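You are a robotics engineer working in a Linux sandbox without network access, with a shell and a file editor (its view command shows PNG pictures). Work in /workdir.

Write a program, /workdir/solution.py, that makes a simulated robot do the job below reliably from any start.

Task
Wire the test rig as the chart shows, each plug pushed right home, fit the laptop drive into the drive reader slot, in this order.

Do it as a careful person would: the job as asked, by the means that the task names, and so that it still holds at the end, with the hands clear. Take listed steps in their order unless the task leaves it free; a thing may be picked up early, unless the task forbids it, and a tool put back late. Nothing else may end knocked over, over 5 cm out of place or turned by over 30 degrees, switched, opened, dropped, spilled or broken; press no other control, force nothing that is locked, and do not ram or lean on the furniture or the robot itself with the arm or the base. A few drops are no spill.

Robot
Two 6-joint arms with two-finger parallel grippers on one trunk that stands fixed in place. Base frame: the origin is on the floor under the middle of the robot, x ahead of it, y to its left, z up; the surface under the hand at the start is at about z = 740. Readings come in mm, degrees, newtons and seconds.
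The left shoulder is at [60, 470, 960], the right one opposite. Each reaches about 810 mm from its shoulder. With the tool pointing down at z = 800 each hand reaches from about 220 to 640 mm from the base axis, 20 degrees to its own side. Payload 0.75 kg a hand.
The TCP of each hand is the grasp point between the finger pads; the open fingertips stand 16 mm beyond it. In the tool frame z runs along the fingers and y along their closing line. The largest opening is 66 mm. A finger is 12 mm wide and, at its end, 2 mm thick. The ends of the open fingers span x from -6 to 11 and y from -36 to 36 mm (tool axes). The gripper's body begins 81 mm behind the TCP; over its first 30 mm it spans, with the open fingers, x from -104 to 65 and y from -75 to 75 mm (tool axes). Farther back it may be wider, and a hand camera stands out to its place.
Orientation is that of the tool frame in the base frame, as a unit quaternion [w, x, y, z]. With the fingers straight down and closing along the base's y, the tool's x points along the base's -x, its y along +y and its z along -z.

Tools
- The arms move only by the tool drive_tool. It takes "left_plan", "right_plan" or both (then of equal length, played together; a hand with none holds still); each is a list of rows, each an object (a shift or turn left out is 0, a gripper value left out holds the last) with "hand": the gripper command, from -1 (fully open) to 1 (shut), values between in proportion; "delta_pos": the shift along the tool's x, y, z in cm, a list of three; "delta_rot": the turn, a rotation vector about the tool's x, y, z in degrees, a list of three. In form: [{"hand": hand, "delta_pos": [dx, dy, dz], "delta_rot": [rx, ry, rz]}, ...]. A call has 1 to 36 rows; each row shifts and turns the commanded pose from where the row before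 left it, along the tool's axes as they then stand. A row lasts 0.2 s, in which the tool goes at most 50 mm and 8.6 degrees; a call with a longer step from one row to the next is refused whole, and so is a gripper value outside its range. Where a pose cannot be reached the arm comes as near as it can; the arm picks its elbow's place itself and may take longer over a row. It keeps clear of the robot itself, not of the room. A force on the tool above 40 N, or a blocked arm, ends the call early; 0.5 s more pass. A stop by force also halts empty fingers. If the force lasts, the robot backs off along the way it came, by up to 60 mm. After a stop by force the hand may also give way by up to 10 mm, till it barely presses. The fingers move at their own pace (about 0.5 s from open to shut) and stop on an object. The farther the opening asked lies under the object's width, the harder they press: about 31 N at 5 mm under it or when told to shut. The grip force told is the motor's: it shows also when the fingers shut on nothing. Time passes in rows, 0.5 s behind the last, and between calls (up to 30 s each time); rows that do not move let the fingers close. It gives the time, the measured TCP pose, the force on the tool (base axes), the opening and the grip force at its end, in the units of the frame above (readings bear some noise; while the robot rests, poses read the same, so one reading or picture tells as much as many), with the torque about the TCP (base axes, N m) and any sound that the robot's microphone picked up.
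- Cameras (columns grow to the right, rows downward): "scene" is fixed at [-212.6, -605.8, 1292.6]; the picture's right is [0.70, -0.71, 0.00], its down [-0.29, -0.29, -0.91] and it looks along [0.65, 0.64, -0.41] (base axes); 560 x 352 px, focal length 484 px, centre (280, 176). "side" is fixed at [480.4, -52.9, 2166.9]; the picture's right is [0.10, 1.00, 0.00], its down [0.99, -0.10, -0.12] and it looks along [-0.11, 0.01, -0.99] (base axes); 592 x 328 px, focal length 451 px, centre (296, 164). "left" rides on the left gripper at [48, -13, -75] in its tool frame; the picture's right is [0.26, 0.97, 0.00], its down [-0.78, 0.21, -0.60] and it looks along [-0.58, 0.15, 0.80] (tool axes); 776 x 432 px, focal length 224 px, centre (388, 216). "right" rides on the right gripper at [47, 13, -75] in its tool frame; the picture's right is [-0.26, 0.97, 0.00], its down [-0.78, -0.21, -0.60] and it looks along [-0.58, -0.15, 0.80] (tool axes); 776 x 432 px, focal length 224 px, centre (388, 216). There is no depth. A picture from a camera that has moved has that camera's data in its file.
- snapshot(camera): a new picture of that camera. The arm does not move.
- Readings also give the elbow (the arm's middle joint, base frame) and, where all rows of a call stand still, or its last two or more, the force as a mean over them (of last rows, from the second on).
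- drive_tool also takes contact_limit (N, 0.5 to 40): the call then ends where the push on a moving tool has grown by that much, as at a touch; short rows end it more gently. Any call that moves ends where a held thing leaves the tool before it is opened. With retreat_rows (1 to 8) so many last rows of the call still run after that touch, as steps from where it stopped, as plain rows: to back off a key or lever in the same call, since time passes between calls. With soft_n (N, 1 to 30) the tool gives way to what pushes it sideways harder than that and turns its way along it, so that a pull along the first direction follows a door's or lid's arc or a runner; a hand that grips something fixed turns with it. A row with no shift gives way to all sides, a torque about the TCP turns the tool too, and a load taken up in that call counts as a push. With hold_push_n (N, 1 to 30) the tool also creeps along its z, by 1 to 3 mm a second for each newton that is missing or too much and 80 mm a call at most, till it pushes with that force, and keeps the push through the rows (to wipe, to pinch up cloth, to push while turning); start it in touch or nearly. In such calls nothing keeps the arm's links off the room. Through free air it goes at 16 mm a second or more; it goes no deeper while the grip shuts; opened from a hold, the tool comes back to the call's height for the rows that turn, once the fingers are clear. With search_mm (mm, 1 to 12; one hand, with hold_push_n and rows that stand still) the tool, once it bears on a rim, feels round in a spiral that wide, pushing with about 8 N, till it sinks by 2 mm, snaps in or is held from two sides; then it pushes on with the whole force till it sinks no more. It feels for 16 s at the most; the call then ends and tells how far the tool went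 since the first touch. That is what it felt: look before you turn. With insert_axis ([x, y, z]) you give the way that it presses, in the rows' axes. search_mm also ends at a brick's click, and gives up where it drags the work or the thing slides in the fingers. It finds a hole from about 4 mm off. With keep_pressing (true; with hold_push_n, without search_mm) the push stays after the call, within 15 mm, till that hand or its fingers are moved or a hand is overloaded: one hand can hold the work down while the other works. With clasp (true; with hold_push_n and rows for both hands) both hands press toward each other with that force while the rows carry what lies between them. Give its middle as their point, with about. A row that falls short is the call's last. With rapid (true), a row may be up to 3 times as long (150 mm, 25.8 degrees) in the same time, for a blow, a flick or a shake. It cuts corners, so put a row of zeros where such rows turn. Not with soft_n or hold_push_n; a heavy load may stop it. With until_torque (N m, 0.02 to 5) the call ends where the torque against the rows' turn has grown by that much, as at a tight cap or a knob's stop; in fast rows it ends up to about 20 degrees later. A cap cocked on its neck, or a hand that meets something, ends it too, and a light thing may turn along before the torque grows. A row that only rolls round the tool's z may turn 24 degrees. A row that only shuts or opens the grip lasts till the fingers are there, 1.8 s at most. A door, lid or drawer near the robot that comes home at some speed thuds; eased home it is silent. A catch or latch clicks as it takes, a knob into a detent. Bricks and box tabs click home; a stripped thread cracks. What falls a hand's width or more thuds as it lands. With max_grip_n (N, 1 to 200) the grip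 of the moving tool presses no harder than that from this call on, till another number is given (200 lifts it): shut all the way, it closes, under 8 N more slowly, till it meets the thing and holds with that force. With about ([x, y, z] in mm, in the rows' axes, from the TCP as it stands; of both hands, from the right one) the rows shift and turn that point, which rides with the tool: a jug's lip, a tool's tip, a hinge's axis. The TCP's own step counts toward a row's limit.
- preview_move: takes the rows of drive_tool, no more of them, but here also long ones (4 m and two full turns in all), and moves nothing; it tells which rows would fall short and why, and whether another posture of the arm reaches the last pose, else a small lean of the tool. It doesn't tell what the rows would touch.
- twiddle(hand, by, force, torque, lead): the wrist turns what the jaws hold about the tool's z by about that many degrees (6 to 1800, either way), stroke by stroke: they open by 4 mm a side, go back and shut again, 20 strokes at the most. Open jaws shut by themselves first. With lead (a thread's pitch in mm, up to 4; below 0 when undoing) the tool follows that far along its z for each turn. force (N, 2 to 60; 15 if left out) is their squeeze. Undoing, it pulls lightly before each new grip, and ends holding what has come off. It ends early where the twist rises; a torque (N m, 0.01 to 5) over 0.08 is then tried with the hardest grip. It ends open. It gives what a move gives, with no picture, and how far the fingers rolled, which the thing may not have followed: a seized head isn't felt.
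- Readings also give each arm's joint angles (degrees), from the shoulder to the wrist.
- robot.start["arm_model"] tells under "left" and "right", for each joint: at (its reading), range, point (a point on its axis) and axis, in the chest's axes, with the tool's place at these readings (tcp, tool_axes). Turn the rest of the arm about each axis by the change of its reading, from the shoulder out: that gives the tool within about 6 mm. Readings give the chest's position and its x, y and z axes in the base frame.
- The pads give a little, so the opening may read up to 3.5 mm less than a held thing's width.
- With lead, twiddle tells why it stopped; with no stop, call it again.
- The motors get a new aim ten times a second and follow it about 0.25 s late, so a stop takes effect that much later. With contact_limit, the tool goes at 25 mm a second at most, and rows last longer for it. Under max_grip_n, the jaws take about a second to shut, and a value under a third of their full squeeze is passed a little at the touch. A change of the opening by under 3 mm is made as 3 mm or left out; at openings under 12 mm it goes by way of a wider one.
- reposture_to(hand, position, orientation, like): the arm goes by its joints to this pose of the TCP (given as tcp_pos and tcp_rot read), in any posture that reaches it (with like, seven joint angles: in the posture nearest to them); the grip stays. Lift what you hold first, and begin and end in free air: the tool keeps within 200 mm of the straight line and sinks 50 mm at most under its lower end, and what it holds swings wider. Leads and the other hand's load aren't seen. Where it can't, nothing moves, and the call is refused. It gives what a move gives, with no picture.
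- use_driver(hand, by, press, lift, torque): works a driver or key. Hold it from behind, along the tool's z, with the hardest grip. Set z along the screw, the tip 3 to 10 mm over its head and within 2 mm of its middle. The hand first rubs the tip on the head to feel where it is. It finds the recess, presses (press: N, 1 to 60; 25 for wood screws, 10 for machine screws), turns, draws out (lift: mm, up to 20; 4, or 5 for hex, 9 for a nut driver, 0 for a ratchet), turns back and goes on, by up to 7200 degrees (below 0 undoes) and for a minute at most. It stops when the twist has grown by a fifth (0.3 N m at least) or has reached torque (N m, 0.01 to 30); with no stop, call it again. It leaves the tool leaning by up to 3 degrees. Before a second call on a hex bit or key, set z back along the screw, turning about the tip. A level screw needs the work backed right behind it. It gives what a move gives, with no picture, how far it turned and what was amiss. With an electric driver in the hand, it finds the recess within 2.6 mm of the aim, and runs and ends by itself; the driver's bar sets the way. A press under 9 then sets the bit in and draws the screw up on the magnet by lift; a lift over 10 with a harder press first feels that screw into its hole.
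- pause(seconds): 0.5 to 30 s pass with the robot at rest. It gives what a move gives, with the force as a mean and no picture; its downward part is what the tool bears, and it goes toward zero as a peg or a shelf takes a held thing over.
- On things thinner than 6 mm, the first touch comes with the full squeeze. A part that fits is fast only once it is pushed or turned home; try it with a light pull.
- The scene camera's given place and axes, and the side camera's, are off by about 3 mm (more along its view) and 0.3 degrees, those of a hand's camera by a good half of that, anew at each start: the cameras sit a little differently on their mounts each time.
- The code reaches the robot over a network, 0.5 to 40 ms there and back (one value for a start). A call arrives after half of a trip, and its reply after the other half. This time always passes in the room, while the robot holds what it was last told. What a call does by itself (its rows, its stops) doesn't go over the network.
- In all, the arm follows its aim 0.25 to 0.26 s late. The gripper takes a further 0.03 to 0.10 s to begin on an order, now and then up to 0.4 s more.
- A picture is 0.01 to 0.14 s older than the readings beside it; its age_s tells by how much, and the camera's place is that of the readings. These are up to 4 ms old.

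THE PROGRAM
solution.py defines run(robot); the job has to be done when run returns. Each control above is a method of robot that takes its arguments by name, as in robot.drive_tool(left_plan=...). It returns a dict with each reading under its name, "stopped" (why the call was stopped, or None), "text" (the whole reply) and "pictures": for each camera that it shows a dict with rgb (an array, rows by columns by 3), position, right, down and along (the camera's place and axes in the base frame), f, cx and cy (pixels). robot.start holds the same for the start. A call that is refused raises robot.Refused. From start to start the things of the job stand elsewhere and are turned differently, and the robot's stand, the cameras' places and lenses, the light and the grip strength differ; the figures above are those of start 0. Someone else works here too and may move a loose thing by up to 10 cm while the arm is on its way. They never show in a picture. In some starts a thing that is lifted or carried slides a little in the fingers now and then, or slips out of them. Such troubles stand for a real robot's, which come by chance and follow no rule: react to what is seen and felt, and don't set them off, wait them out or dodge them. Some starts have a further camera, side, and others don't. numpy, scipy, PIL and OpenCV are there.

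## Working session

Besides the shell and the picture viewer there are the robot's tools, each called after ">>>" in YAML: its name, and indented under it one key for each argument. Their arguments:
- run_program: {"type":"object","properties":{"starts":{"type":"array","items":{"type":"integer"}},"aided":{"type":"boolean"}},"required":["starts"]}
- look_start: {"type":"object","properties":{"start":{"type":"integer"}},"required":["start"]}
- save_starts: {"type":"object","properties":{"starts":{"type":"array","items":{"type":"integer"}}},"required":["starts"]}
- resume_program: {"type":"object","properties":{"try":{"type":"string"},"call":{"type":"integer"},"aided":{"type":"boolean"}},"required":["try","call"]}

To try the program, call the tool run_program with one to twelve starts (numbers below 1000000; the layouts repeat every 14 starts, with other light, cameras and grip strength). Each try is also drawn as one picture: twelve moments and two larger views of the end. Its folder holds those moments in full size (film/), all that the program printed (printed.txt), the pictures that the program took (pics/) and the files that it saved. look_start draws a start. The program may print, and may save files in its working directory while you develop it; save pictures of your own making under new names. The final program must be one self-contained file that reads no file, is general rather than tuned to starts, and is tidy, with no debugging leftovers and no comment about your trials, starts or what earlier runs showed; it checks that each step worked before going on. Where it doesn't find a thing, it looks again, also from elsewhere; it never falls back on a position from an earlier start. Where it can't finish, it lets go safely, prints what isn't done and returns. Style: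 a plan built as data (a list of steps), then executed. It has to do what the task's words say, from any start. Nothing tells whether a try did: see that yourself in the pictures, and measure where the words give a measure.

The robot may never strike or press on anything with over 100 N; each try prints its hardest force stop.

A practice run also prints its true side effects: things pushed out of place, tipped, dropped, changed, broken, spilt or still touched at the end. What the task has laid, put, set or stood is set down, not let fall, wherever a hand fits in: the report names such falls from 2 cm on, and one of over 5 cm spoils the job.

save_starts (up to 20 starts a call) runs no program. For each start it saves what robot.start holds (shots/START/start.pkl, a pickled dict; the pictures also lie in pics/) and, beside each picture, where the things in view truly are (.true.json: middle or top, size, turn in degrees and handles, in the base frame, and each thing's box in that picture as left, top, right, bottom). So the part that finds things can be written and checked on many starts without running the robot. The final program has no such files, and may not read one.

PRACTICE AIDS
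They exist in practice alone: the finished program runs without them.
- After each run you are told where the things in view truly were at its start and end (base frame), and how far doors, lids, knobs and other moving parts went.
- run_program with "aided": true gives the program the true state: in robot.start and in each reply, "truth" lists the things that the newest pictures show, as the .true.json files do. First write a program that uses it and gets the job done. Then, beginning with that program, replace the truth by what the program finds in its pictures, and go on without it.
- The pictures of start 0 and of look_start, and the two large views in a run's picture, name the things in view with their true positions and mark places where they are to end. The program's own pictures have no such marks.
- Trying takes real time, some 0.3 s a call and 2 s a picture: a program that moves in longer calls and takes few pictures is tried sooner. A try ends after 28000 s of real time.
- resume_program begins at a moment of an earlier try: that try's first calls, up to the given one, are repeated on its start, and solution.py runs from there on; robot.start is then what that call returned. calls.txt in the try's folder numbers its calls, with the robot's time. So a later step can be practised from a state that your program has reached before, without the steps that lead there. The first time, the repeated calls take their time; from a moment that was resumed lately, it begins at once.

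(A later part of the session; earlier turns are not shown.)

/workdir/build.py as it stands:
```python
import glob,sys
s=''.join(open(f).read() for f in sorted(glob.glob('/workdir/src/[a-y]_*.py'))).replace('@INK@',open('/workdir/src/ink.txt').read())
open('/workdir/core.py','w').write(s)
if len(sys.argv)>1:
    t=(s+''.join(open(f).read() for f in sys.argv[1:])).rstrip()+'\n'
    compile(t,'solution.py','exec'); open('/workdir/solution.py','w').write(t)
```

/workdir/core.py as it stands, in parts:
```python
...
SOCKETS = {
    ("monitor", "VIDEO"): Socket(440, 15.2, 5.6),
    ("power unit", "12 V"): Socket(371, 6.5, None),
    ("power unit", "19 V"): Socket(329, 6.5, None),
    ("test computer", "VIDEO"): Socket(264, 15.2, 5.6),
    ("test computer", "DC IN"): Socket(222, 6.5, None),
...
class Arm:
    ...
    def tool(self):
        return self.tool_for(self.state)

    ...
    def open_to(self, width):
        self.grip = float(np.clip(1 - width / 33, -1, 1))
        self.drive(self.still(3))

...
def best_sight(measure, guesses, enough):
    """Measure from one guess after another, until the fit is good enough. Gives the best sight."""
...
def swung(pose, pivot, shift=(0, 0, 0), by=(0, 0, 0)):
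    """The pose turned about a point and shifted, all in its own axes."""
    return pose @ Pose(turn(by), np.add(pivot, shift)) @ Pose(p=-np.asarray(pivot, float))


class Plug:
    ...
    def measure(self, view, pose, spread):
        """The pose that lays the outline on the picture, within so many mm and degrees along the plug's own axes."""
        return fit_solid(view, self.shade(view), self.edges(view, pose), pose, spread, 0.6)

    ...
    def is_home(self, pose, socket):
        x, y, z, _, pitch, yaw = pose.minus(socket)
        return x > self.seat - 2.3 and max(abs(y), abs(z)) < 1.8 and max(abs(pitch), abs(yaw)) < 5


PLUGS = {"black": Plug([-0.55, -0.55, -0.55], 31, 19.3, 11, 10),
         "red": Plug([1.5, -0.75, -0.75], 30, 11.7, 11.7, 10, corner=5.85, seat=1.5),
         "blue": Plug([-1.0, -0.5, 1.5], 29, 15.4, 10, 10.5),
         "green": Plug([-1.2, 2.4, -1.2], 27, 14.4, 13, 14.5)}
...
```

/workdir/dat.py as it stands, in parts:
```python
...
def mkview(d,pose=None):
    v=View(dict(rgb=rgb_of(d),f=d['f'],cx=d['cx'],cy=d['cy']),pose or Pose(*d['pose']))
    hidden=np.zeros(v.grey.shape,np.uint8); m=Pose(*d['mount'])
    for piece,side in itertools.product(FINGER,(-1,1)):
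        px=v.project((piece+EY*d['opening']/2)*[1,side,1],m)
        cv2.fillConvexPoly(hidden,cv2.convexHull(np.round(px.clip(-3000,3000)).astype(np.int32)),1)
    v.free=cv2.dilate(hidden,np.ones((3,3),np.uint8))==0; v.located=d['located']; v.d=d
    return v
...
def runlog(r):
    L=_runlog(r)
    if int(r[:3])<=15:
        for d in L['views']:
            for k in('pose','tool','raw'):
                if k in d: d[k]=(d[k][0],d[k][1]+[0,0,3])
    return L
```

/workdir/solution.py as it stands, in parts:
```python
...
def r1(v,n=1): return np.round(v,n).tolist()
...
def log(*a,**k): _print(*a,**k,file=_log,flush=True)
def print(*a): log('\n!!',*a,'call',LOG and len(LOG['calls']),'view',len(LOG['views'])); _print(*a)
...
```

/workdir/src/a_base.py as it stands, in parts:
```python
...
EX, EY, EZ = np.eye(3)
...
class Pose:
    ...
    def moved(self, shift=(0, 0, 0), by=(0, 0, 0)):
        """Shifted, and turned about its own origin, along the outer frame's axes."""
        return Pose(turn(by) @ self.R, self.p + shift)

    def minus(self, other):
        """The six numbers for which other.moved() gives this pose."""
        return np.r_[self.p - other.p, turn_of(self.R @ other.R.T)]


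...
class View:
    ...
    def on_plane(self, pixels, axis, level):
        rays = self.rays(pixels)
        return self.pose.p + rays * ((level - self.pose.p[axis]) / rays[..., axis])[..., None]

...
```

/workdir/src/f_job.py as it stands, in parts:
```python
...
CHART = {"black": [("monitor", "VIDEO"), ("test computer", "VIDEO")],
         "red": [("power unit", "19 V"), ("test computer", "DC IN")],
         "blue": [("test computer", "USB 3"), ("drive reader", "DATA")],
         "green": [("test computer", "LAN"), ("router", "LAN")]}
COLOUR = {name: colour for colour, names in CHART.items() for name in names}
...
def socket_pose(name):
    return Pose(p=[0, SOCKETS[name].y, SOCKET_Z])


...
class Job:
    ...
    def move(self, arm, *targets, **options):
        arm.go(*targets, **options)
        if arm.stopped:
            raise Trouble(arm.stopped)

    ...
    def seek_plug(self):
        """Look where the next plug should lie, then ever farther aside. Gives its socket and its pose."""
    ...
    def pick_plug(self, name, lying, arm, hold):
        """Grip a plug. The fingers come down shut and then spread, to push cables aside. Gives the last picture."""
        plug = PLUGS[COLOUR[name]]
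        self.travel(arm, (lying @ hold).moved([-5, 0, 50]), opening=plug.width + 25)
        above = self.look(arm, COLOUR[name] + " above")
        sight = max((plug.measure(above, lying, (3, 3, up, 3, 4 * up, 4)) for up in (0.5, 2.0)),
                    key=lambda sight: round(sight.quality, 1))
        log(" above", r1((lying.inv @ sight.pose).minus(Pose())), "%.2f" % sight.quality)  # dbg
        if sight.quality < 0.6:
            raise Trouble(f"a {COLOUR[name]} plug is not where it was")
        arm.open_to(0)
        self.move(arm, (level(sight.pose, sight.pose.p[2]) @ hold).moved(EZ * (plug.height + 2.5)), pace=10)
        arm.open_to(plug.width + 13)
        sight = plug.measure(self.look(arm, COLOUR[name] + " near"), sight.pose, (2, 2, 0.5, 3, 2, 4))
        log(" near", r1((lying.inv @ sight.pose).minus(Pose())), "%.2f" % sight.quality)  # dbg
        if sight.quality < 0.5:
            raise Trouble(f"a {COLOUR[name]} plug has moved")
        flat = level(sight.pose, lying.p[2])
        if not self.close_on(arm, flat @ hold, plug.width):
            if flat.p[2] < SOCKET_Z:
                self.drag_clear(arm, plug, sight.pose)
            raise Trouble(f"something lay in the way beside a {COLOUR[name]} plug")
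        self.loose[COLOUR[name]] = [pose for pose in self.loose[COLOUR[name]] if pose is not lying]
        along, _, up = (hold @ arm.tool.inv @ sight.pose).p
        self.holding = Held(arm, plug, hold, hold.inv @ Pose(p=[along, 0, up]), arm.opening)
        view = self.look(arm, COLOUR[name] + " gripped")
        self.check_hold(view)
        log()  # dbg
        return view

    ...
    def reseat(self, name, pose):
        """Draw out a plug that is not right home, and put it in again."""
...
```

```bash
        rest = level(place, plug.height / 2) @ held.hold @ held.pose
        lowest = rest(np.vstack([plug.body, plug.boot, plug.body + EX * plug.nose]))[:, 2].min()
        self.carry(rest.moved(EZ * (max(-lowest, 0) + 1.5)), pace=12)
        self.release()

    def hand_over(self, name, lying):
        """Lay a plug as far towards its socket as the arm that reaches it can."""
        for y in self.left.middle + self.nearest_arm(SOCKETS[name].y).sign * np.array([60, 40, 20, 0]):
            place = Pose(p=[-100, y, lying.p[2]])
            grasp = self.choose_grasp(name, lying, place)
            if grasp:
                self.draw_out(self.pick_plug(name, lying, *grasp))
                self.lay_down(place)
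                return self.loose[COLOUR[name]].append(place)
        raise Trouble(f"a {COLOUR[name]} plug lies out of reach")

    # ------------------------------------------------------------------------------------------------- wiring

    def line_up(self, aim):
        """Bring the held plug's nose to the socket's mouth. Tells whether the plug kept its seat in the fingers."""
        held = self.holding
        arm, plug, home = held.arm, held.plug, aim @ held.pose.inv
        if norm(turn_of((held.hold @ held.pose).R)) > 16 or self.clearance(home, plug.width) < -1 or not arm.reaches(home):
            raise Trouble("a plug has slid too far in the fingers")
        self.carry(aim.moved([-40 - plug.nose, 0, 6]), aim.moved([-24 - plug.nose, 0, 2]))
        if not self.check_hold(self.look(arm, "pre")):
            return False
        for x in (-14, -9, -5, -2, 1.5):
            nose = held.pose(EX * plug.nose)
            arm.shift(aim([x, 0, 0.1 * max(-x - 5, 0)]) - arm.tool(nose), nose, (0.3, 1, 1), free=x < 0)
            if x == -9 and not self.check_hold(self.look(arm, "close")):
                return False
            if x == -2: log("\n  at", r1(aim.p[1:] - [round(aim.p[1] / 1e9), 38]), r1(arm.tool(nose) - aim.p), r1(turn_of((arm.tool @ held.pose).R)), end="")  # dbg
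        log(" >", r1(arm.tool(nose) - aim.p), end="")  # dbg
        return True

    def push_home(self, aim):
        """Press the lined-up plug ever harder, rocking it if it binds. Tells whether it snapped home."""
        arm, plug = self.holding.arm, self.holding.plug
        nose, depths = self.holding.pose(EX * plug.nose), []
        for push in PUSHES:
            arm.press(np.array(push, float), nose)
            depths.append(arm.tool(nose)[0])
            home = "snap" in str(arm.reply.get("heard")) and depths[-1] > plug.nose - 4
            log("", push[0], r1(arm.tool(nose) - aim.p), round(norm(arm.force)), arm.reply.get("heard") or "", "STOP" if arm.stopped else "", end="")  # dbg
            on_rim = push[0] >= 14 and depths[-1] < 4 and depths[-1] - depths[0] < 0.15 * push[0] - 1.5
            if home or on_rim or arm.stopped:
                break
        log()  # dbg
        arm.press(EX * 0.1, nose)
        self.check_grip()
        if not home:
            self.carry(aim.moved([-20 - plug.nose, 0, 0]), pace=4)
        return home

    def plug_in(self, name):
        """Put the held plug into this socket and let go of it."""
        for offset in OFFSETS:
            aim = socket_pose(name).moved([0, *offset])
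            if not any(self.line_up(aim) for _ in range(5)):
                raise Trouble(f"a {COLOUR[name]} plug does not sit still in the fingers")
            if self.push_home(aim):
                self.wired.add(name)
                return self.release()
        raise Trouble(f"a {COLOUR[name]} plug would not go in")

    def wire_next(self):
        """Put one more plug into the socket that the chart names."""
        for _ in range(3):
            name, lying = self.seek_plug()
            log("==", COLOUR[name], SOCKETS[name].y, r1(lying.p[:2]), round(heading(lying.R[:, 0])), "t=%d" % self.robot.t, "hazard", r1(self.cost), "view", len(LOG["views"]) - 1)  # dbg
            grasp = self.choose_grasp(name, lying, socket_pose(name))
            self.attempts[name] += 1
            if grasp:
                self.draw_out(self.pick_plug(name, lying, *grasp))
                self.bring_over(socket_pose(name).moved(-EX * 65))
                return self.plug_in(name)
            self.hand_over(name, lying)
        raise Trouble(f"no arm gets a {COLOUR[name]} plug to its socket")

    def plug_at(self, name):
        """The pose of the plug in this socket, or None. Unless it is seen to be home, it is viewed from three sides."""
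        plug, socket, sights = PLUGS[COLOUR[name]], socket_pose(name), []
        arm = self.nearest_arm(socket.p[1])
        guesses = [swung(socket, EX * plug.nose / 2, -EX * out, (0, pitch, yaw))
                   for out in (0, 7) for pitch, yaw in ((0, 0), (0, 12), (0, -12), (-12, 0))]
        for lean, x, aside in ((10, -45, 0), (0, -35, 25 * arm.sign), (15, -70, 50 * arm.sign)):
            self.travel(arm, Pose(hand_axes(lean), socket.p + [x, aside, 100]), opening=66)
            view = self.look(arm, "check " + COLOUR[name])
            view.free &= view.on_plane(np.moveaxis(np.indices(view.free.shape)[::-1], 0, 2), 0, 0.0)[..., 2] < 12
            sight = best_sight(lambda guess: plug.measure(view, guess, (3, 0.7, 0.7, 1, 2, 1.5)), guesses, 0.65)
            log("check", COLOUR[name], socket.p[1], r1(sight.pose.minus(socket)), "%.2f" % sight.quality, view.located)  # dbg
            if sight.quality > 0.5:
                if plug.is_home(sight.pose, socket):
                    return sight.pose
                sights.append(sight)
        return max(sights, key=lambda sight: sight.quality).pose if sights else None

    def reseat(self, name, pose):
        """Draw out a plug that is not right home, and put it in again."""
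        self.wired.discard(name)
        lying = level(pose, SOCKET_Z)
        log("== reseat", COLOUR[name], SOCKETS[name].y)  # dbg
        grasp = self.choose_grasp(name, lying, socket_pose(name))
        self.attempts[name] += 1
        if not grasp:
            raise Trouble(f"a loose {COLOUR[name]} plug is out of reach")
        self.pick_plug(name, lying, *grasp)
        self.carry(self.holding.now.moved(-EX * 25), pace=4)
        self.plug_in(name)

    def check_wiring(self):
        """Look at every socket, and mend what has come loose, until all plugs are home."""
        for _ in range(4):
            poses = {name: self.plug_at(name) for name in sorted(COLOUR, key=lambda name: -SOCKETS[name].y)}
            self.wired = {name for name in poses if poses[name]}
            askew = [name for name in self.wired if not PLUGS[COLOUR[name]].is_home(poses[name], socket_pose(name))]
            if len(self.wired) == len(COLOUR) and not askew:
                return
            for name in askew:
                self.reseat(name, poses[name])
            while len(self.wired) < len(COLOUR):
                self.wire_next()
        raise Trouble("plugs keep coming loose")

    # ---------------------------------------------------------------------------------------------- the drive

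    def seek_drive(self):
        """Find the drive, standing in its holder."""
        for x, y, yaw in ((-150, -160, -15), (-160, -100, -35), (-140, -240, 0), (-120, -40, -50), (-190, -200, -10)):
            self.travel(self.right, Pose(hand_axes(15, yaw), [x, y, 200]), opening=66)
            sight = find_drive(self.look(self.right, "drive seek"), STANDING_Z, np.arange(-210, 40, 3.0),
                               np.arange(-340, -50, 3.0), range(-110, 61, 10))
            if sight:
                self.drive = level(sight.pose, STANDING_Z)
                return
        raise Trouble("the drive was not found")

    def watch_slot(self):
        """Bring the left camera to where it sees the label of a drive in or over the slot."""
        places = [Pose(hand_axes(48, heading(SEATED.p - [-100, y, 0])), [-100, y, 150]) for y in range(100, 221, 20)]
        self.at_work.add(self.left)
        self.move(self.left, *self.rise(self.left, 140), next(filter(self.left.reaches, places), places[-1]), opening=66)

    def drive_in_slot(self):
        """The pose of the drive, if the left camera sees it upright in the slot."""
        view = self.look(self.left, "drive in slot")
        sight = best_sight(lambda guess: measure_drive(view, guess, (0.5, 3, 3, 3, 0.7, 0.7), lowest=-20),
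                           (SEATED.moved(EZ * up) for up in (0, 8, 16)), 0.8)
        log(" in slot", r1(sight.pose.minus(SEATED)), "%.2f" % sight.quality, view.located)  # dbg
        return sight.pose if sight.quality > 0.7 else None

    def pick_drive(self):
        """Grip the drive by its top edge and lift it clear."""
        arm = self.right
        for place, spread in ((Pose(hand_axes(10, 45), [-45, 5, 100]), (3, 3, 0.5, 0.7, 0.7, 3)),
                              (DRIVE_HOLD.moved(EZ * 45), (1.5, 1.5, 0.4, 0.5, 0.5, 1.5))):
            self.move(arm, self.drive @ place, opening=40)
            sight = measure_drive(self.look(arm, "drive above"), self.drive, spread, lowest=-15)
            log(" drive", r1((self.drive.inv @ sight.pose).minus(Pose())), "%.2f" % sight.quality)  # dbg
            if sight.quality < 0.55:
                raise Trouble("the drive is not where it was")
            self.drive = level(sight.pose, self.drive.p[2])
        self.move(arm, self.drive @ DRIVE_HOLD, pace=8)
        arm.settle((self.drive @ DRIVE_HOLD).p)
        arm.open_to(0)
        log(" grip", arm.opening)  # dbg
        if not -2.5 < arm.opening - DRIVE_SIZE[0] < 0.6:
            raise Trouble("the fingers did not close on the drive")
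        _, along, up = (DRIVE_HOLD @ arm.tool.inv @ self.drive).p
        self.holding = Held(arm, None, DRIVE_HOLD, DRIVE_HOLD.inv @ Pose(p=[0, along, up]), arm.opening)
        self.carry(self.drive.moved(EZ * 35), pace=6)
        self.carry(level(self.drive, SEATED.p[2] + SLOT_DEPTH + 30))

    def check_drive_hold(self):
        """Measure the held drive with the left camera. Tells whether it sits in the fingers as it was thought to."""
        self.check_grip()
        held, expected, view = self.holding, self.holding.now, self.look(self.left, "drive held")
        guesses = (swung(expected, held.pose.inv(EZ * 8), -EZ * down, EX * roll)
                   for down in (0, 10) for roll in (0, 12, -12, 25, -25))
        sight = best_sight(lambda guess: measure_drive(view, guess, (0.3, 4, 4, 5, 0.3, 0.3)), guesses, 0.8)
        log(" held", r1((expected.inv @ sight.pose).minus(Pose())), "%.2f" % sight.quality, view.located)  # dbg
        if sight.quality > 0.6:
            held.pose = held.arm.tool.inv @ sight.pose
        return norm(held.now(DRIVE_FOOT) - expected(DRIVE_FOOT)) < 1.5

    def lower_drive(self, rest):
        """Lower the held drive from just over a slot to its floor. Tells whether it got there."""
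        arm, foot = self.holding.arm, self.holding.pose(DRIVE_FOOT)
        for z in (SLOT_DEPTH + 7, SLOT_DEPTH + 3, SLOT_DEPTH - 3, SLOT_DEPTH - 10, 2):
            arm.shift(rest(DRIVE_FOOT + EZ * z) - arm.tool(foot), foot, (1, 1, 0.3), free=z > SLOT_DEPTH)
            log("", r1(arm.tool(foot) - rest(DRIVE_FOOT)), end="")  # dbg
            if arm.stopped or z < SLOT_DEPTH and self.holding.now.p[2] > rest.p[2] + z + 7:
                return False
        for force in (8, 16, 0.1):
            arm.press(-EZ * force, foot)
            log("", force, r1(arm.tool(foot) - rest(DRIVE_FOOT)), arm.reply.get("heard") or "", end="")  # dbg
        self.check_grip()
        return self.holding.now.p[2] < rest.p[2] + 6

    def insert_drive(self):
        """Put the held drive into the reader's slot and let go of it."""
        self.carry(SEATED.moved(EZ * (SLOT_DEPTH + 30)))
        self.check_drive_hold()
        for offset in 2 * np.array(OFFSETS):
            aim = SEATED.moved([*offset, 0])
            for _ in range(4):
                self.carry(aim.moved(EZ * (SLOT_DEPTH + 20)), aim.moved(EZ * (SLOT_DEPTH + 12)))
                if self.check_drive_hold():
                    break
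            if self.lower_drive(aim):
                return self.release()
            self.carry(self.holding.now.moved(EZ * 25), pace=6)
        raise Trouble("the drive would not go into the slot")

    def fit_drive(self):
        """Take the drive from where it stands and push it down into the reader's slot, until it is seen seated."""
        for _ in range(4):
            self.watch_slot()
            self.drive = self.drive_in_slot()
            self.fitted = bool(self.drive) and self.drive.p[2] < SEATED.p[2] + 2
            if self.fitted:
                return
            if not self.drive:
                self.seek_drive()
                self.watch_slot()
            self.pick_drive()
            self.insert_drive()
        raise Trouble("the drive does not stay seated")

    # ------------------------------------------------------------------------------------------- after trouble

    def put_back(self):
        """Set down what is held: a plug on the bench, the drive where it was taken from."""
        if self.holding.plug:
            return self.lay_down(Pose(p=[-80, self.holding.now.p[1], 0]))
        height = SEATED.p[2] + SLOT_DEPTH + 30
        self.carry(self.holding.now.moved(EZ * (height - self.holding.now.p[2])), level(self.drive, height))
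        self.carry(self.drive.moved(EZ * (SLOT_DEPTH + 14)))
        self.lower_drive(self.drive)
        self.release()

    def let_go(self):
        """Set down what is held, open the fingers and take the hands up."""
        if self.holding:
            with suppress(Trouble, self.robot.Refused):
                self.put_back()
        self.holding = None
        for arm in self.at_work:
            with suppress(Trouble, self.robot.Refused):
                arm.open_to(max(arm.opening + 8, 20))
                arm.go(arm.tool.moved([-10, 0, max(100 - arm.tool.p[2], 30)]))

    def clear_hands(self):
        for arm in list(self.at_work):
            self.park(arm)

    def undone(self):
        wiring = [f"the {COLOUR[name]} lead in the {name[0]}'s {name[1]} socket" for name in COLOUR if name not in self.wired]
        return wiring + ["the drive in the reader's slot"] * (not self.fitted)


# ----------------------------------------------------------------------------------------------- the plan

Step = namedtuple("Step", "aim action tries vital")


def make_plan(job):
    """The steps of the job, in their order. What a step that is not vital leaves undone, a later one makes up for."""
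    return [Step("the arms' calibration", job.calibrate, 2, True),
            Step("the survey of the bench", job.survey, 2, False),
            *(Step(f"plug {count + 1} of {len(COLOUR)}", job.wire_next, 4, False) for count in range(len(COLOUR))),
            Step("the check of the wiring", job.check_wiring, 5, True),
            Step("the fitting of the drive", job.fit_drive, 4, True)]


def execute(job, plan):
    """Do the steps in turn, trying again after trouble, until a vital one fails."""
    for step in plan:
        for _ in range(step.tries):
            try:
                step.action()
                break
            except (Trouble, job.robot.Refused) as trouble:
                print(f"Trouble with {step.aim}: {trouble}")
                job.let_go()
        else:
            if step.vital:
                return print("Not done:", step.aim)


def run(robot):
    job = Job(robot)
    execute(job, make_plan(job))
    execute(job, [Step("the hands' retreat", job.clear_hands, 2, True)])
    for part in job.undone():
        print("Not done:", part)
    log("wired", len(job.wired), "t", robot.t)  # dbg
E
python - <<'E'
p='/workdir/src/a_base.py'; s=open(p).read()
s=s.replace('''from collections import namedtuple
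from functools import cached_property, partial
''','''from collections import Counter, namedtuple
from contextlib import suppress
from dataclasses import dataclass
from functools import cache, cached_property
''')
open(p,'w').write(s)
p='/workdir/src/d_plug.py'; s=open(p).read()
s=s.replace('''lying on the bench, with their quality."""''','''lying on the bench, the best first."""''')
s=s.replace('''            if sight.quality > 0.72 and all(norm(self.middle(sight.pose) - self.middle(k.pose)) > 24 for k in kept):
                kept.append(sight)''','''            if sight.quality > 0.72 and all(norm(self.middle(sight.pose) - self.middle(pose)) > 24 for pose in kept):
                kept.append(sight.pose)''')
open(p,'w').write(s)
E
cd /workdir && python build.py src/y_dbg.txt && python -c "import solution; print('ok')"
```

```text
ok
```

```bash
cd /workdir && python - <<'E'
p='/workdir/src/f_job.py'; s=open(p).read()
s=s.replace('''        arm.open_to(plug.width + 13)
        self.move(arm, arm.tool.moved([-3, 0, 45]), opening=plug.width + 25)''','''        arm.open_to(arm.opening + 6)
        self.move(arm, arm.tool.moved([-3, 0, 45]))''')
s=s.replace('''        for _ in range(3):
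            name, lying = self.seek_plug()''','''        if len(self.wired) == len(COLOUR):
            return
        for _ in range(3):
            name, lying = self.seek_plug()''')
open(p,'w').write(s)
E
python build.py src/y_dbg.txt && python -c "import solution; print('ok')"; cat > an26.py <<'E'
from dat import *
import sys,time
for run in sys.argv[1:]:
    L=runlog(run)
    for i,d in enumerate(L['views']):
        if d['tag'] and d['tag'].startswith('check'):
            c=d['tag'].split()[1]; plug=PLUGS[c]; view=mkview(d)
            name=min(CHART[c],key=lambda n:abs(SOCKETS[n].y-view.pose.p[1])); socket=socket_pose(name)
            guesses = [swung(socket, EX * plug.nose / 2, -EX * out, (0, pitch, yaw)) for out in (0, 7) for pitch, yaw in ((0, 0), (0, 12), (0, -12), (-12, 0))]
            view.free &= view.on_plane(np.moveaxis(np.indices(view.free.shape)[::-1], 0, 2), 0, 0.0)[..., 2] < 12
            s=best_sight(lambda guess: plug.measure(view, guess, (3, 0.7, 0.7, 1, 2, 1.5)), guesses, 0.65)
            if s.quality<.7 or not plug.is_home(s.pose,socket): print(run,i,c,socket.p[1],s.pose.minus(socket),'%.2f'%s.quality,plug.is_home(s.pose,socket))
E
python an26.py $(cd runs; ls -d 020*)
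```

```text
ok
020_start24 68 green 96.0 [ 1.12  1.33  0.11  0.33 -1.51  3.59] 0.67 True
020_start24 69 blue 0.0 [ -2.69   1.41  -0.02  -0.35   0.67 -15.24] 0.94 False
020_start24 70 blue 0.0 [ -2.05   2.42  -0.66   1.45  -1.72 -14.38] 1.00 False
020_start25 68 black 264.0 [-0.61  0.35 -0.13  0.26 -0.31 -1.07] 0.68 True
020_start26 82 red 329.0 [0. 0. 0. 0. 0. 0.] 0.00 True
020_start26 83 red 329.0 [0. 0. 0. 0. 0. 0.] 0.00 True
020_start26 84 red 329.0 [0. 0. 0. 0. 0. 0.] 0.00 True
020_start26 87 blue 138.0 [0. 0. 0. 0. 0. 0.] 0.00 True
020_start26 88 blue 138.0 [0. 0. 0. 0. 0. 0.] 0.00 True
020_start26 89 blue 138.0 [0. 0. 0. 0. 0. 0.] 0.00 True
020_start26 108 black 264.0 [  0.55   0.84  -0.74  -0.39 -11.19  -0.38] 0.59 False
020_start27 78 blue 0.0 [  2.28   0.15  -0.13   1.23 -10.25   0.64] 0.71 False
```

```bash
cd /workdir && python - <<'E'
p='/workdir/src/f_job.py'; s=open(p).read()
old=s[s.index('            sight = best_sight(lambda guess: plug.measure(view, guess, (3, 0.7'):s.index('    def reseat(')]
new='''            measure = partial(plug.measure, view, spread=(3, 0.7, 0.7, 1, 2, 1.5))
            sight = measure(socket)
            log("check", COLOUR[name], socket.p[1], r1(sight.pose.minus(socket)), "%.2f" % sight.quality, view.located)  # dbg
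            if sight.quality > 0.5 and plug.is_home(sight.pose, socket):
                return sight.pose
            sights.append(best_sight(measure, guesses, 0.8))
            log(" wide", r1(sights[-1].pose.minus(socket)), "%.2f" % sights[-1].quality)  # dbg
        pose, quality = max(sights, key=lambda sight: sight.quality)
        return pose if quality > 0.55 else None

'''
s=s.replace(old,new)
open(p,'w').write(s)
p='/workdir/src/a_base.py'; s=open(p).read()
s=s.replace('import cache, cached_property','import cache, cached_property, partial')
open(p,'w').write(s)
E
python build.py src/y_dbg.txt && python -c "import solution; print('ok')"
```

```text
ok
```

>>> run_program:
  starts: [19,20,24,26,29,33,36,40]

```text
start 19: the program ran to its end; ended at 657 s after 401 calls; force stops 0; side effects: none; picture: runs/021_start19/film.png
truly, at the start (base frame, mm): black video lead middle [386.0, 192.0, 743.0]; black plug middle [453.0, 249.0, 745.0], turned -81.0 degrees; black plug middle [468.0, 158.0, 745.0], turned -81.0 degrees; red power lead middle [304.0, 137.0, 742.0]; red plug middle [390.0, 157.0, 746.0], turned -108.0 degrees; red plug middle [362.0, 70.0, 746.0], turned -108.0 degrees; blue usb lead middle [339.0, -50.0, 743.0]; blue plug middle [411.0, 1.0, 745.0], turned -86.0 degrees; blue plug middle [417.0, -90.0, 745.0], turned -86.0 degrees; green network lead middle [332.0, -230.0, 743.0]; green plug middle [380.0, -155.0, 746.0], turned -63.0 degrees; green plug middle [421.0, -237.0, 746.0], turned -63.0 degrees; laptop drive middle [421.0, -398.0, 795.0], turned -125.0 degrees; drive reader slot top [542.0, -195.0, 811.0], turned -90.0 degrees; drive holder middle [421.0, -398.0, 753.0], turned -125.0 degrees
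truly, at the end (base frame, mm): black video lead middle [416.0, 157.0, 768.0]; black plug middle [482.0, 245.0, 778.0], turned -90.0 degrees; black plug middle [482.0, 70.0, 778.0], turned -91.0 degrees; red power lead middle [409.0, 82.0, 768.0]; red plug middle [484.0, 134.0, 778.0], turned -90.0 degrees; red plug middle [483.0, 28.0, 777.0], turned -91.0 degrees; blue usb lead middle [412.0, -126.0, 769.0]; blue plug middle [483.0, -57.0, 777.0], turned -90.0 degrees; blue plug middle [484.0, -195.0, 778.0], turned -90.0 degrees; green network lead middle [422.0, -198.0, 768.0]; green plug middle [486.0, -99.0, 778.0], turned -90.0 degrees; green plug middle [487.0, -290.0, 778.0], turned -91.0 degrees; laptop drive middle [542.0, -194.0, 861.0], turned -90.0 degrees; drive reader slot top [542.0, -195.0, 811.0], turned -90.0 degrees; drive holder middle [421.0, -398.0, 753.0], turned -125.0 degrees; battery shell middle [346.0, -545.0, 747.0], turned -2.0 degrees
Trouble with plug 3 of 8: a plug has slid too far in the fingers
Trouble with plug 4 of 8: it slipped out of the fingers

start 20: the program ran to its end; ended at 642 s after 391 calls; force stops 1, the hardest at 40 N; side effects: none; picture: runs/021_start20/film.png
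truly, at the start (base frame, mm): black video lead middle [354.0, 210.0, 743.0]; black plug middle [409.0, 279.0, 745.0], turned -70.0 degrees; black plug middle [441.0, 193.0, 745.0], turned -70.0 degrees; red power lead middle [401.0, 30.0, 743.0]; red plug middle [478.0, 73.0, 746.0], turned -92.0 degrees; red plug middle [474.0, -19.0, 746.0], turned -92.0 degrees; blue usb lead middle [353.0, 2.0, 744.0]; blue plug middle [439.0, 20.0, 745.0], turned -109.0 degrees; blue plug middle [408.0, -66.0, 745.0], turned -110.0 degrees; green network lead middle [339.0, -220.0, 743.0]; green plug middle [398.0, -152.0, 746.0], turned -72.0 degrees; green plug middle [427.0, -239.0, 746.0], turned -72.0 degrees; laptop drive middle [428.0, -371.0, 795.0], turned -111.0 degrees; drive reader slot top [541.0, -195.0, 811.0], turned -90.0 degrees; wiring chart middle [704.0, 14.0, 873.0], turned -92.0 degrees; drive holder middle [428.0, -371.0, 753.0], turned -111.0 degrees
truly, at the end (base frame, mm): black video lead middle [416.0, 155.0, 770.0]; black plug middle [482.0, 244.0, 778.0], turned -89.0 degrees; black plug middle [482.0, 69.0, 778.0], turned -90.0 degrees; red power lead middle [409.0, 77.0, 766.0]; red plug middle [484.0, 134.0, 778.0], turned -90.0 degrees; red plug middle [483.0, 27.0, 778.0], turned -91.0 degrees; blue usb lead middle [411.0, -127.0, 769.0]; blue plug middle [483.0, -57.0, 778.0], turned -89.0 degrees; blue plug middle [483.0, -195.0, 778.0], turned -90.0 degrees; green network lead middle [422.0, -197.0, 766.0]; green plug middle [487.0, -99.0, 778.0], turned -90.0 degrees; green plug middle [486.0, -291.0, 778.0], turned -91.0 degrees; laptop drive middle [542.0, -196.0, 861.0], turned -90.0 degrees; drive reader slot top [541.0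, -195.0, 811.0], turned -90.0 degrees; drive holder middle [428.0, -371.0, 753.0], turned -111.0 degrees; battery shell middle [346.0, -545.0, 747.0], turned -2.0 degrees

start 24: the program ran to its end; ended at 771 s after 476 calls; force stops 0; side effects: none; picture: runs/021_start24/film.png
truly, at the start (base frame, mm): black video lead middle [384.0, 248.0, 743.0]; black plug middle [469.0, 267.0, 745.0], turned -109.0 degrees; black plug middle [440.0, 180.0, 745.0], turned -109.0 degrees; red power lead middle [328.0, 79.0, 743.0]; red plug middle [396.0, 135.0, 746.0], turned -83.0 degrees; red plug middle [408.0, 43.0, 746.0], turned -83.0 degrees; blue usb lead middle [395.0, -40.0, 743.0]; blue plug middle [473.0, 1.0, 745.0], turned -93.0 degrees; blue plug middle [467.0, -90.0, 745.0], turned -93.0 degrees; green network lead middle [297.0, -183.0, 742.0]; green plug middle [380.0, -150.0, 746.0], turned -99.0 degrees; green plug middle [365.0, -241.0, 746.0], turned -99.0 degrees; laptop drive middle [437.0, -380.0, 795.0], turned -97.0 degrees; drive reader slot top [541.0, -195.0, 811.0], turned -90.0 degrees; drive holder middle [437.0, -380.0, 753.0], turned -97.0 degrees; battery shell middle [346.0, -545.0, 747.0], turned -2.0 degrees
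truly, at the end (base frame, mm): black video lead middle [416.0, 156.0, 770.0]; black plug middle [482.0, 245.0, 778.0], turned -90.0 degrees; black plug middle [482.0, 69.0, 778.0], turned -90.0 degrees; red power lead middle [410.0, 80.0, 768.0]; red plug middle [484.0, 134.0, 778.0], turned -90.0 degrees; red plug middle [484.0, 27.0, 778.0], turned -90.0 degrees; blue usb lead middle [384.0, -163.0, 756.0]; blue plug middle [418.0, -72.0, 745.0], turned -48.0 degrees; blue plug middle [484.0, -195.0, 778.0], turned -90.0 degrees; green network lead middle [418.0, -235.0, 755.0]; green plug middle [484.0, -224.0, 748.0], turned -147.0 degrees; green plug middle [486.0, -291.0, 778.0], turned -91.0 degrees; laptop drive middle [437.0, -380.0, 795.0], turned -97.0 degrees; drive reader slot top [541.0, -195.0, 811.0], turned -90.0 degrees; drive holder middle [437.0, -380.0, 753.0], turned -97.0 degrees; battery shell middle [346.0, -545.0, 747.0], turned -2.0 degrees
Trouble with plug 3 of 8: a plug has slid too far in the fingers
Trouble with plug 7 of 8: a plug has slid too far in the fingers
Trouble with plug 7 of 8: a green plug is not where it was
Trouble with plug 7 of 8: a green plug is not where it was
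Trouble with plug 7 of 8: a green plug is not where it was
Trouble with plug 8 of 8: a green plug is not where it was
Trouble with plug 8 of 8: a green plug is not where it was
Trouble with plug 8 of 8: a green plug is not where it was
Trouble with plug 8 of 8: a green plug is not where it was
Trouble with the check of the wiring: a green plug is not where it was
Trouble with the check of the wiring: a green plug is not where it was
Trouble with the check of the wiring: a green plug is not where it was
Trouble with the check of the wiring: a green plug is not where it was
Trouble with the check of the wiring: a green plug is not where it was
Not done: the check of the wiring
Not done: the blue lead in the test computer's USB 3 socket
Not done: the green lead in the test computer's LAN socket
Not done: the drive in the reader's slot

start 26: the program ran to its end; ended at 782 s after 492 calls; force stops 6, the hardest at 40 N; side effects: none; picture: runs/021_start26/film.png
truly, at the start (base frame, mm): black video lead middle [344.0, 280.0, 743.0]; black plug middle [406.0, 343.0, 745.0], turned -76.0 degrees; black plug middle [428.0, 254.0, 745.0], turned -76.0 degrees; red power lead middle [308.0, 84.0, 742.0]; red plug middle [355.0, 155.0, 746.0], turned -68.0 degrees; red plug middle [400.0, 71.0, 746.0], turned -69.0 degrees; blue usb lead middle [343.0, 0.0, 744.0]; blue plug middle [425.0, 13.0, 745.0], turned -116.0 degrees; blue plug middle [396.0, -75.0, 745.0], turned -115.0 degrees; green network lead middle [349.0, -221.0, 743.0]; green plug middle [434.0, -191.0, 746.0], turned -102.0 degrees; green plug middle [415.0, -282.0, 746.0], turned -101.0 degrees; laptop drive middle [414.0, -374.0, 795.0], turned -138.0 degrees; drive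 reader slot top [541.0, -195.0, 811.0], turned -90.0 degrees; drive holder middle [414.0, -374.0, 753.0], turned -138.0 degrees; wiring chart middle [696.0, 37.0, 873.0], turned -94.0 degrees
truly, at the end (base frame, mm): black video lead middle [416.0, 156.0, 771.0]; black plug middle [482.0, 69.0, 778.0], turned -91.0 degrees; red power lead middle [413.0, 73.0, 763.0]; red plug middle [483.0, 134.0, 778.0], turned -89.0 degrees; red plug middle [483.0, 26.0, 779.0], turned -89.0 degrees; blue usb lead middle [410.0, -123.0, 770.0]; blue plug middle [483.0, -58.0, 778.0], turned -89.0 degrees; blue plug middle [483.0, -195.0, 778.0], turned -91.0 degrees; green network lead middle [421.0, -194.0, 766.0]; green plug middle [486.0, -99.0, 778.0], turned -90.0 degrees; green plug middle [486.0, -291.0, 778.0], turned -91.0 degrees; laptop drive middle [541.0, -196.0, 861.0], turned -92.0 degrees; drive reader slot top [541.0, -195.0, 811.0], turned -90.0 degrees; drive holder middle [414.0, -375.0, 753.0], turned -138.0 degrees; battery shell middle [346.0, -545.0, 747.0], turned -2.0 degrees; caddy middle [417.0, 625.0, 755.0], turned -90.0 degrees

start 29: the program ran to its end; ended at 716 s after 434 calls; force stops 0; side effects: none; picture: runs/021_start29/film.png
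truly, at the start (base frame, mm): black video lead middle [376.0, 249.0, 743.0]; black plug middle [464.0, 254.0, 745.0], turned -118.0 degrees; black plug middle [420.0, 173.0, 745.0], turned -118.0 degrees; red power lead middle [325.0, 9.0, 743.0]; red plug middle [387.0, 71.0, 746.0], turned -76.0 degrees; red plug middle [409.0, -18.0, 746.0], turned -76.0 degrees; blue usb lead middle [378.0, -242.0, 743.0]; blue plug middle [427.0, -170.0, 745.0], turned -66.0 degrees; blue plug middle [465.0, -254.0, 745.0], turned -66.0 degrees; green network lead middle [317.0, -312.0, 743.0]; green plug middle [396.0, -269.0, 747.0], turned -92.0 degrees; green plug middle [393.0, -361.0, 746.0], turned -92.0 degrees; laptop drive middle [401.0, -512.0, 795.0], turned -142.0 degrees; drive reader slot top [542.0, -295.0, 811.0], turned -90.0 degrees; drive holder middle [401.0, -512.0, 753.0], turned -142.0 degrees; battery shell middle [346.0, -645.0, 747.0], turned -2.0 degrees
truly, at the end (base frame, mm): black video lead middle [415.0, 61.0, 769.0]; black plug middle [482.0, 145.0, 778.0], turned -90.0 degrees; black plug middle [482.0, -32.0, 777.0], turned -89.0 degrees; red power lead middle [410.0, -20.0, 766.0]; red plug middle [484.0, 34.0, 778.0], turned -90.0 degrees; red plug middle [484.0, -73.0, 778.0], turned -90.0 degrees; blue usb lead middle [412.0, -225.0, 767.0]; blue plug middle [484.0, -157.0, 778.0], turned -90.0 degrees; blue plug middle [484.0, -295.0, 778.0], turned -90.0 degrees; green network lead middle [420.0, -295.0, 769.0]; green plug middle [486.0, -199.0, 778.0], turned -89.0 degrees; green plug middle [486.0, -391.0, 778.0], turned -90.0 degrees; laptop drive middle [543.0, -295.0, 861.0], turned -90.0 degrees; drive reader slot top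 [542.0, -295.0, 811.0], turned -90.0 degrees; drive holder middle [401.0, -512.0, 753.0], turned -142.0 degrees; caddy middle [417.0, 525.0, 755.0], turned -90.0 degrees
Trouble with plug 8 of 8: something lay in the way beside a black plug
Trouble with plug 8 of 8: a black plug does not sit still in the fingers

start 33: the program ran to its end; ended at 794 s after 485 calls; force stops 0; side effects: none; picture: runs/021_start33/film.png
truly, at the start (base frame, mm): black video lead middle [387.0, 192.0, 743.0]; black plug middle [453.0, 249.0, 745.0], turned -81.0 degrees; black plug middle [468.0, 158.0, 745.0], turned -81.0 degrees; red power lead middle [304.0, 137.0, 742.0]; red plug middle [390.0, 157.0, 746.0], turned -108.0 degrees; red plug middle [362.0, 70.0, 746.0], turned -108.0 degrees; blue usb lead middle [339.0, -50.0, 743.0]; blue plug middle [411.0, 1.0, 745.0], turned -86.0 degrees; blue plug middle [417.0, -91.0, 745.0], turned -86.0 degrees; green network lead middle [332.0, -230.0, 743.0]; green plug middle [380.0, -155.0, 746.0], turned -63.0 degrees; green plug middle [421.0, -237.0, 746.0], turned -63.0 degrees; laptop drive middle [421.0, -399.0, 795.0], turned -125.0 degrees; drive reader slot top [541.0, -195.0, 811.0], turned -90.0 degrees; drive holder middle [421.0, -399.0, 753.0], turned -125.0 degrees
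truly, at the end (base frame, mm): black video lead middle [416.0, 155.0, 768.0]; black plug middle [482.0, 244.0, 778.0], turned -89.0 degrees; black plug middle [482.0, 69.0, 778.0], turned -91.0 degrees; red power lead middle [409.0, 81.0, 771.0]; red plug middle [484.0, 134.0, 778.0], turned -90.0 degrees; red plug middle [484.0, 27.0, 778.0], turned -90.0 degrees; blue usb lead middle [411.0, -126.0, 770.0]; blue plug middle [484.0, -57.0, 778.0], turned -90.0 degrees; blue plug middle [483.0, -195.0, 778.0], turned -90.0 degrees; green network lead middle [422.0, -197.0, 766.0]; green plug middle [486.0, -99.0, 778.0], turned -90.0 degrees; green plug middle [487.0, -291.0, 778.0], turned -90.0 degrees; laptop drive middle [541.0, -196.0, 861.0], turned -91.0 degrees; drive reader slot top [541.0, -195.0, 811.0], turned -90.0 degrees; drive holder middle [421.0, -399.0, 753.0], turned -125.0 degrees; battery shell middle [346.0, -545.0, 747.0], turned -2.0 degrees
Trouble with the fitting of the drive: the drive does not stay seated

start 36: the program ran to its end; ended at 559 s after 346 calls; force stops 0; side effects: none; picture: runs/021_start36/film.png
truly, at the start (base frame, mm): black video lead middle [352.0, 322.0, 743.0]; black plug middle [436.0, 348.0, 745.0], turned -104.0 degrees; black plug middle [413.0, 259.0, 745.0], turned -104.0 degrees; red power lead middle [351.0, 55.0, 743.0]; red plug middle [419.0, 112.0, 746.0], turned -81.0 degrees; red plug middle [433.0, 21.0, 746.0], turned -81.0 degrees; blue usb lead middle [334.0, -108.0, 744.0]; blue plug middle [419.0, -47.0, 745.0], turned -76.0 degrees; blue plug middle [399.0, -163.0, 749.0], turned -94.0 degrees; green network lead middle [360.0, -187.0, 743.0]; green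 plug middle [457.0, -187.0, 746.0], turned -117.0 degrees; green plug middle [391.0, -272.0, 746.0], turned -127.0 degrees; laptop drive middle [400.0, -390.0, 795.0], turned -144.0 degrees; drive reader slot top [541.0, -195.0, 811.0], turned -90.0 degrees; drive holder middle [400.0, -390.0, 753.0], turned -144.0 degrees; wiring chart middle [718.0, -38.0, 873.0], turned -91.0 degrees
truly, at the end (base frame, mm): black video lead middle [415.0, 156.0, 770.0]; black plug middle [482.0, 245.0, 778.0], turned -90.0 degrees; black plug middle [482.0, 70.0, 777.0], turned -92.0 degrees; red power lead middle [409.0, 82.0, 768.0]; red plug middle [483.0, 134.0, 778.0], turned -91.0 degrees; red plug middle [484.0, 28.0, 778.0], turned -92.0 degrees; blue usb lead middle [415.0, -129.0, 768.0]; blue plug middle [483.0, -58.0, 778.0], turned -89.0 degrees; blue plug middle [483.0, -195.0, 777.0], turned -90.0 degrees; green network lead middle [419.0, -191.0, 768.0]; green plug middle [486.0, -99.0, 778.0], turned -89.0 degrees; green plug middle [486.0, -291.0, 778.0], turned -91.0 degrees; laptop drive middle [542.0, -196.0, 861.0], turned -92.0 degrees; drive reader slot top [541.0, -195.0, 811.0], turned -90.0 degrees; drive holder middle [400.0, -390.0, 753.0], turned -144.0 degrees; battery shell middle [346.0, -545.0, 747.0], turned -2.0 degrees

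start 40: the program ran to its end; ended at 835 s after 497 calls; force stops 0; side effects: none; picture: runs/021_start40/film.png
truly, at the start (base frame, mm): black video lead middle [344.0, 280.0, 743.0]; black plug middle [406.0, 343.0, 745.0], turned -76.0 degrees; black plug middle [428.0, 254.0, 745.0], turned -76.0 degrees; red power lead middle [308.0, 84.0, 742.0]; red plug middle [355.0, 155.0, 746.0], turned -68.0 degrees; red plug middle [400.0, 71.0, 746.0], turned -69.0 degrees; blue usb lead middle [343.0, 0.0, 744.0]; blue plug middle [425.0, 13.0, 745.0], turned -116.0 degrees; blue plug middle [396.0, -75.0, 745.0], turned -115.0 degrees; green network lead middle [349.0, -221.0, 743.0]; green plug middle [434.0, -191.0, 746.0], turned -102.0 degrees; green plug middle [415.0, -282.0, 746.0], turned -101.0 degrees; laptop drive middle [414.0, -374.0, 795.0], turned -138.0 degrees; drive reader slot top [541.0, -195.0, 811.0], turned -90.0 degrees; drive holder middle [414.0, -374.0, 753.0], turned -138.0 degrees; wiring chart middle [696.0, 37.0, 873.0], turned -94.0 degrees
truly, at the end (base frame, mm): black video lead middle [416.0, 156.0, 770.0]; black plug middle [482.0, 245.0, 778.0], turned -89.0 degrees; black plug middle [482.0, 69.0, 778.0], turned -91.0 degrees; red power lead middle [413.0, 74.0, 762.0]; red plug middle [483.0, 134.0, 778.0], turned -89.0 degrees; red plug middle [484.0, 27.0, 778.0], turned -91.0 degrees; blue usb lead middle [410.0, -122.0, 771.0]; blue plug middle [483.0, -57.0, 778.0], turned -89.0 degrees; blue plug middle [483.0, -194.0, 778.0], turned -92.0 degrees; green network lead middle [422.0, -197.0, 766.0]; green plug middle [486.0, -99.0, 778.0], turned -89.0 degrees; green plug middle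 [487.0, -291.0, 778.0], turned -90.0 degrees; laptop drive middle [542.0, -195.0, 861.0], turned -91.0 degrees; drive reader slot top [541.0, -195.0, 811.0], turned -90.0 degrees; drive holder middle [414.0, -374.0, 753.0], turned -138.0 degrees; battery shell middle [346.0, -545.0, 747.0], turned -2.0 degrees
Trouble with plug 1 of 8: a plug has slid too far in the fingers
Trouble with the fitting of the drive: the drive does not stay seated
```

```bash
cd /workdir; for s in 19 20 26 29 33 36 40; do echo "### $s"; sed -n '/^ in slot/,$p' runs/021_start$s/log.txt | sed 's/, /,/g' | cut -c1-200 | head -12; done
```

```text
### 19
 in slot [0.1,6.0,14.2,0.1,-0.1,0.2] 0.44 True
 drive [-0.6,0.4,-0.1,-0.0,0.1,0.0] 1.00
 drive [-1.5,0.1,0.1,-0.2,0.3,0.2] 0.92
 grip 5.8
 held [0.1,1.2,2.1,0.3,-0.0,1.1] 0.91 True
 held [-0.1,-1.0,-0.0,0.1,0.2,0.6] 0.90 True
 [-1.3,-1.6,23.7] [-1.8,-0.6,23.9] [0.6,0.7,16.6] [0.5,0.8,12.0] [1.3,1.4,3.6] 8 [1.1,1.0,2.3]  16 [1.7,0.9,1.7]  0.1 [3.1,1.2,2.0]  in slot [0.3,-0.8,1.9,-0.0,-0.1,1.4] 1.00 True
wired 8 t 656.6
### 20
 in slot [0.0,0.0,0.0,0.0,0.0,0.0] 0.00 True
 drive [-1.2,0.3,-0.3,0.0,-0.3,-0.4] 1.00
 drive [-1.8,0.4,0.1,-0.1,0.3,0.3] 0.98
 grip 6.0
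 held [-0.1,0.1,2.5,0.7,-0.0,0.9] 0.91 True
 held [-0.3,-0.0,-0.1,-0.0,0.2,0.4] 0.90 True
 [-0.6,-0.8,25.5] [-0.6,1.4,23.5] [-0.3,-0.1,16.5] [0.2,0.2,13.1] [0.0,0.2,2.3] 8 [0.4,0.2,2.0]  16 [0.6,0.1,1.8]  0.1 [0.3,0.3,2.0]  in slot [0.0,-2.8,2.2,-0.2,-0.1,0.5] 1.00 True
 drive [1.4,2.1,-1.2,0.1,-1.0,-1.5] 1.00
 drive [-1.7,-0.1,0.1,-0.0,0.1,1.0] 1.00
 grip 6.0
 held [-0.1,-0.7,0.7,0.7,0.0,0.8] 0.90 True
 held [-0.2,0.3,-0.4,0.0,0.0,0.4] 0.90 True
### 26
 in slot [0.0,0.0,0.0,0.0,0.0,0.0] 0.00 True
 drive [0.2,-0.5,-0.4,0.1,-0.3,0.1] 1.00
 drive [-1.5,0.2,-0.0,-0.0,-0.3,-0.5] 0.83
 grip 6.0
 held [-0.0,0.3,2.4,0.8,0.0,0.9] 0.90 True
 held [-0.2,-0.4,0.1,0.0,0.1,0.5] 0.89 True
 [0.7,-1.5,27.4] [1.0,-0.1,24.4] [1.3,0.2,24.1] held [-0.3,0.3,0.0,-0.0,0.2,0.2] 0.90 True
 [-0.1,1.1,29.6] [-1.0,0.8,23.6] [-0.9,0.3,18.7] [-0.7,0.3,9.3] [-0.5,0.2,2.9] 8 [-1.7,0.6,2.2]  16 [-1.3,0.6,2.1]  0.1 [-1.2,0.7,2.2]  in slot [-0.2,-2.4,1.9,-0.0,-0.1,-0.5] 1.00 True
wired 8 t 782.2
### 29
 in slot [0.1,5.9,0.0,0.2,-0.0,-0.1] 0.06 True
 drive [-0.4,-0.3,-0.7,0.1,-0.7,0.3] 1.00
 drive [-1.6,0.3,-0.0,-0.0,-0.3,-0.4] 0.83
 grip 5.9
 held [0.1,-0.2,1.8,1.1,0.1,1.0] 0.89 True
 held [-0.0,-0.3,-0.3,-0.0,0.1,0.3] 0.89 True
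 [0.4,-0.9,26.9] [0.3,-0.1,23.9] [0.2,0.4,16.8] [0.1,0.6,9.8] [0.1,0.1,2.7] 8 [0.5,-0.5,2.4]  16 [0.5,-0.6,2.3]  0.1 [0.3,-0.3,2.4]  in slot [0.1,-1.7,1.5,0.1,-0.0,1.0] 1.00 True
wired 8 t 716.5
### 33
 in slot [0.0,2.4,7.3,0.9,0.1,-0.0] 0.38 True
 drive [-0.7,0.1,-0.3,-0.0,-0.3,0.1] 1.00
 drive [-1.5,0.2,0.0,-0.1,0.0,0.0] 0.83
 grip 5.8
 held [-0.1,0.6,1.5,0.1,0.0,0.8] 0.90 True
 held [-0.2,-0.7,-0.3,-0.0,0.2,0.3] 0.84 True
 [-0.2,-0.9,25.5] [0.2,-0.5,24.6] [-1.0,0.2,16.3] [-1.6,-0.4,8.6] [-1.7,-0.7,2.0] 8 [-2.2,-0.5,1.2]  16 [-2.1,-0.5,1.1]  0.1 [-1.3,-0.2,1.3]  in slot [-0.1,-3.3,2.2,-0.2,-0.2,-0.2] 1.00 True
 drive [-0.8,2.7,-0.9,0.1,-0.6,-0.8] 1.00
 drive [-1.4,-0.0,0.1,-0.2,0.1,1.2] 1.00
 grip 5.8
 held [-0.3,-1.6,-1.9,0.9,0.0,0.7] 0.91 True
 held [-0.4,1.0,1.2,0.0,0.2,0.3] 0.93 True
### 36
 in slot [0.0,0.4,-0.0,-6.2,0.2,-0.0] 0.21 True
 drive [0.4,-0.2,-0.5,0.0,-0.3,0.5] 1.00
 drive [-1.9,-0.3,0.0,-0.1,-0.2,-0.5] 0.83
 grip 6.1
 held [0.0,-0.9,2.4,1.0,0.0,1.0] 0.89 True
 held [-0.0,0.4,0.2,0.1,0.2,0.7] 0.89 True
 [1.3,-0.4,30.3] [1.5,0.9,25.7] [1.4,1.1,24.1] held [-0.1,-0.2,0.2,0.0,0.1,0.4] 0.89 True
 [0.0,0.9,29.3] [0.3,0.2,25.9] [-0.3,0.3,18.7] [-0.0,0.0,14.2] [-0.1,-0.3,5.9] 8 [-0.6,-0.7,2.8]  16 [-0.5,-0.9,2.7]  0.1 [-0.6,-0.6,2.5]  in slot [-0.0,-2.6,1.2,0.0,-0.1,0.0] 1.00 True
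wired 8 t 558.8
### 40
 in slot [0.0,0.0,0.0,0.0,0.0,0.0] 0.00 True
 drive [1.0,-0.5,-0.8,0.0,-0.7,0.6] 1.00
 drive [-2.1,0.1,0.0,0.0,-0.1,-0.2] 0.83
 grip 5.9
 held [0.0,1.5,1.6,0.8,-0.0,1.0] 0.90 True
 held [-0.1,-0.5,-0.0,0.0,0.1,0.6] 0.90 True
 [-1.2,-0.3,24.4] [-0.9,-0.0,22.9] [-0.6,0.4,17.1] [-0.2,0.2,8.8] [0.7,0.3,5.2] 8 [-0.0,0.8,2.3]  16 [-0.4,1.2,2.1]  0.1 [0.5,1.4,2.1]  in slot [0.1,-2.1,2.4,-0.2,-0.1,0.7] 1.00 True
 drive [1.1,2.0,-1.4,0.0,-1.4,-1.8] 1.00
 drive [-2.0,-0.3,0.1,-0.1,0.1,0.8] 1.00
 grip 6.2
 held [-0.1,-0.5,-2.3,0.8,0.0,0.9] 0.91 True
 held [-0.2,0.3,1.1,-0.1,0.1,0.5] 0.90 True
```

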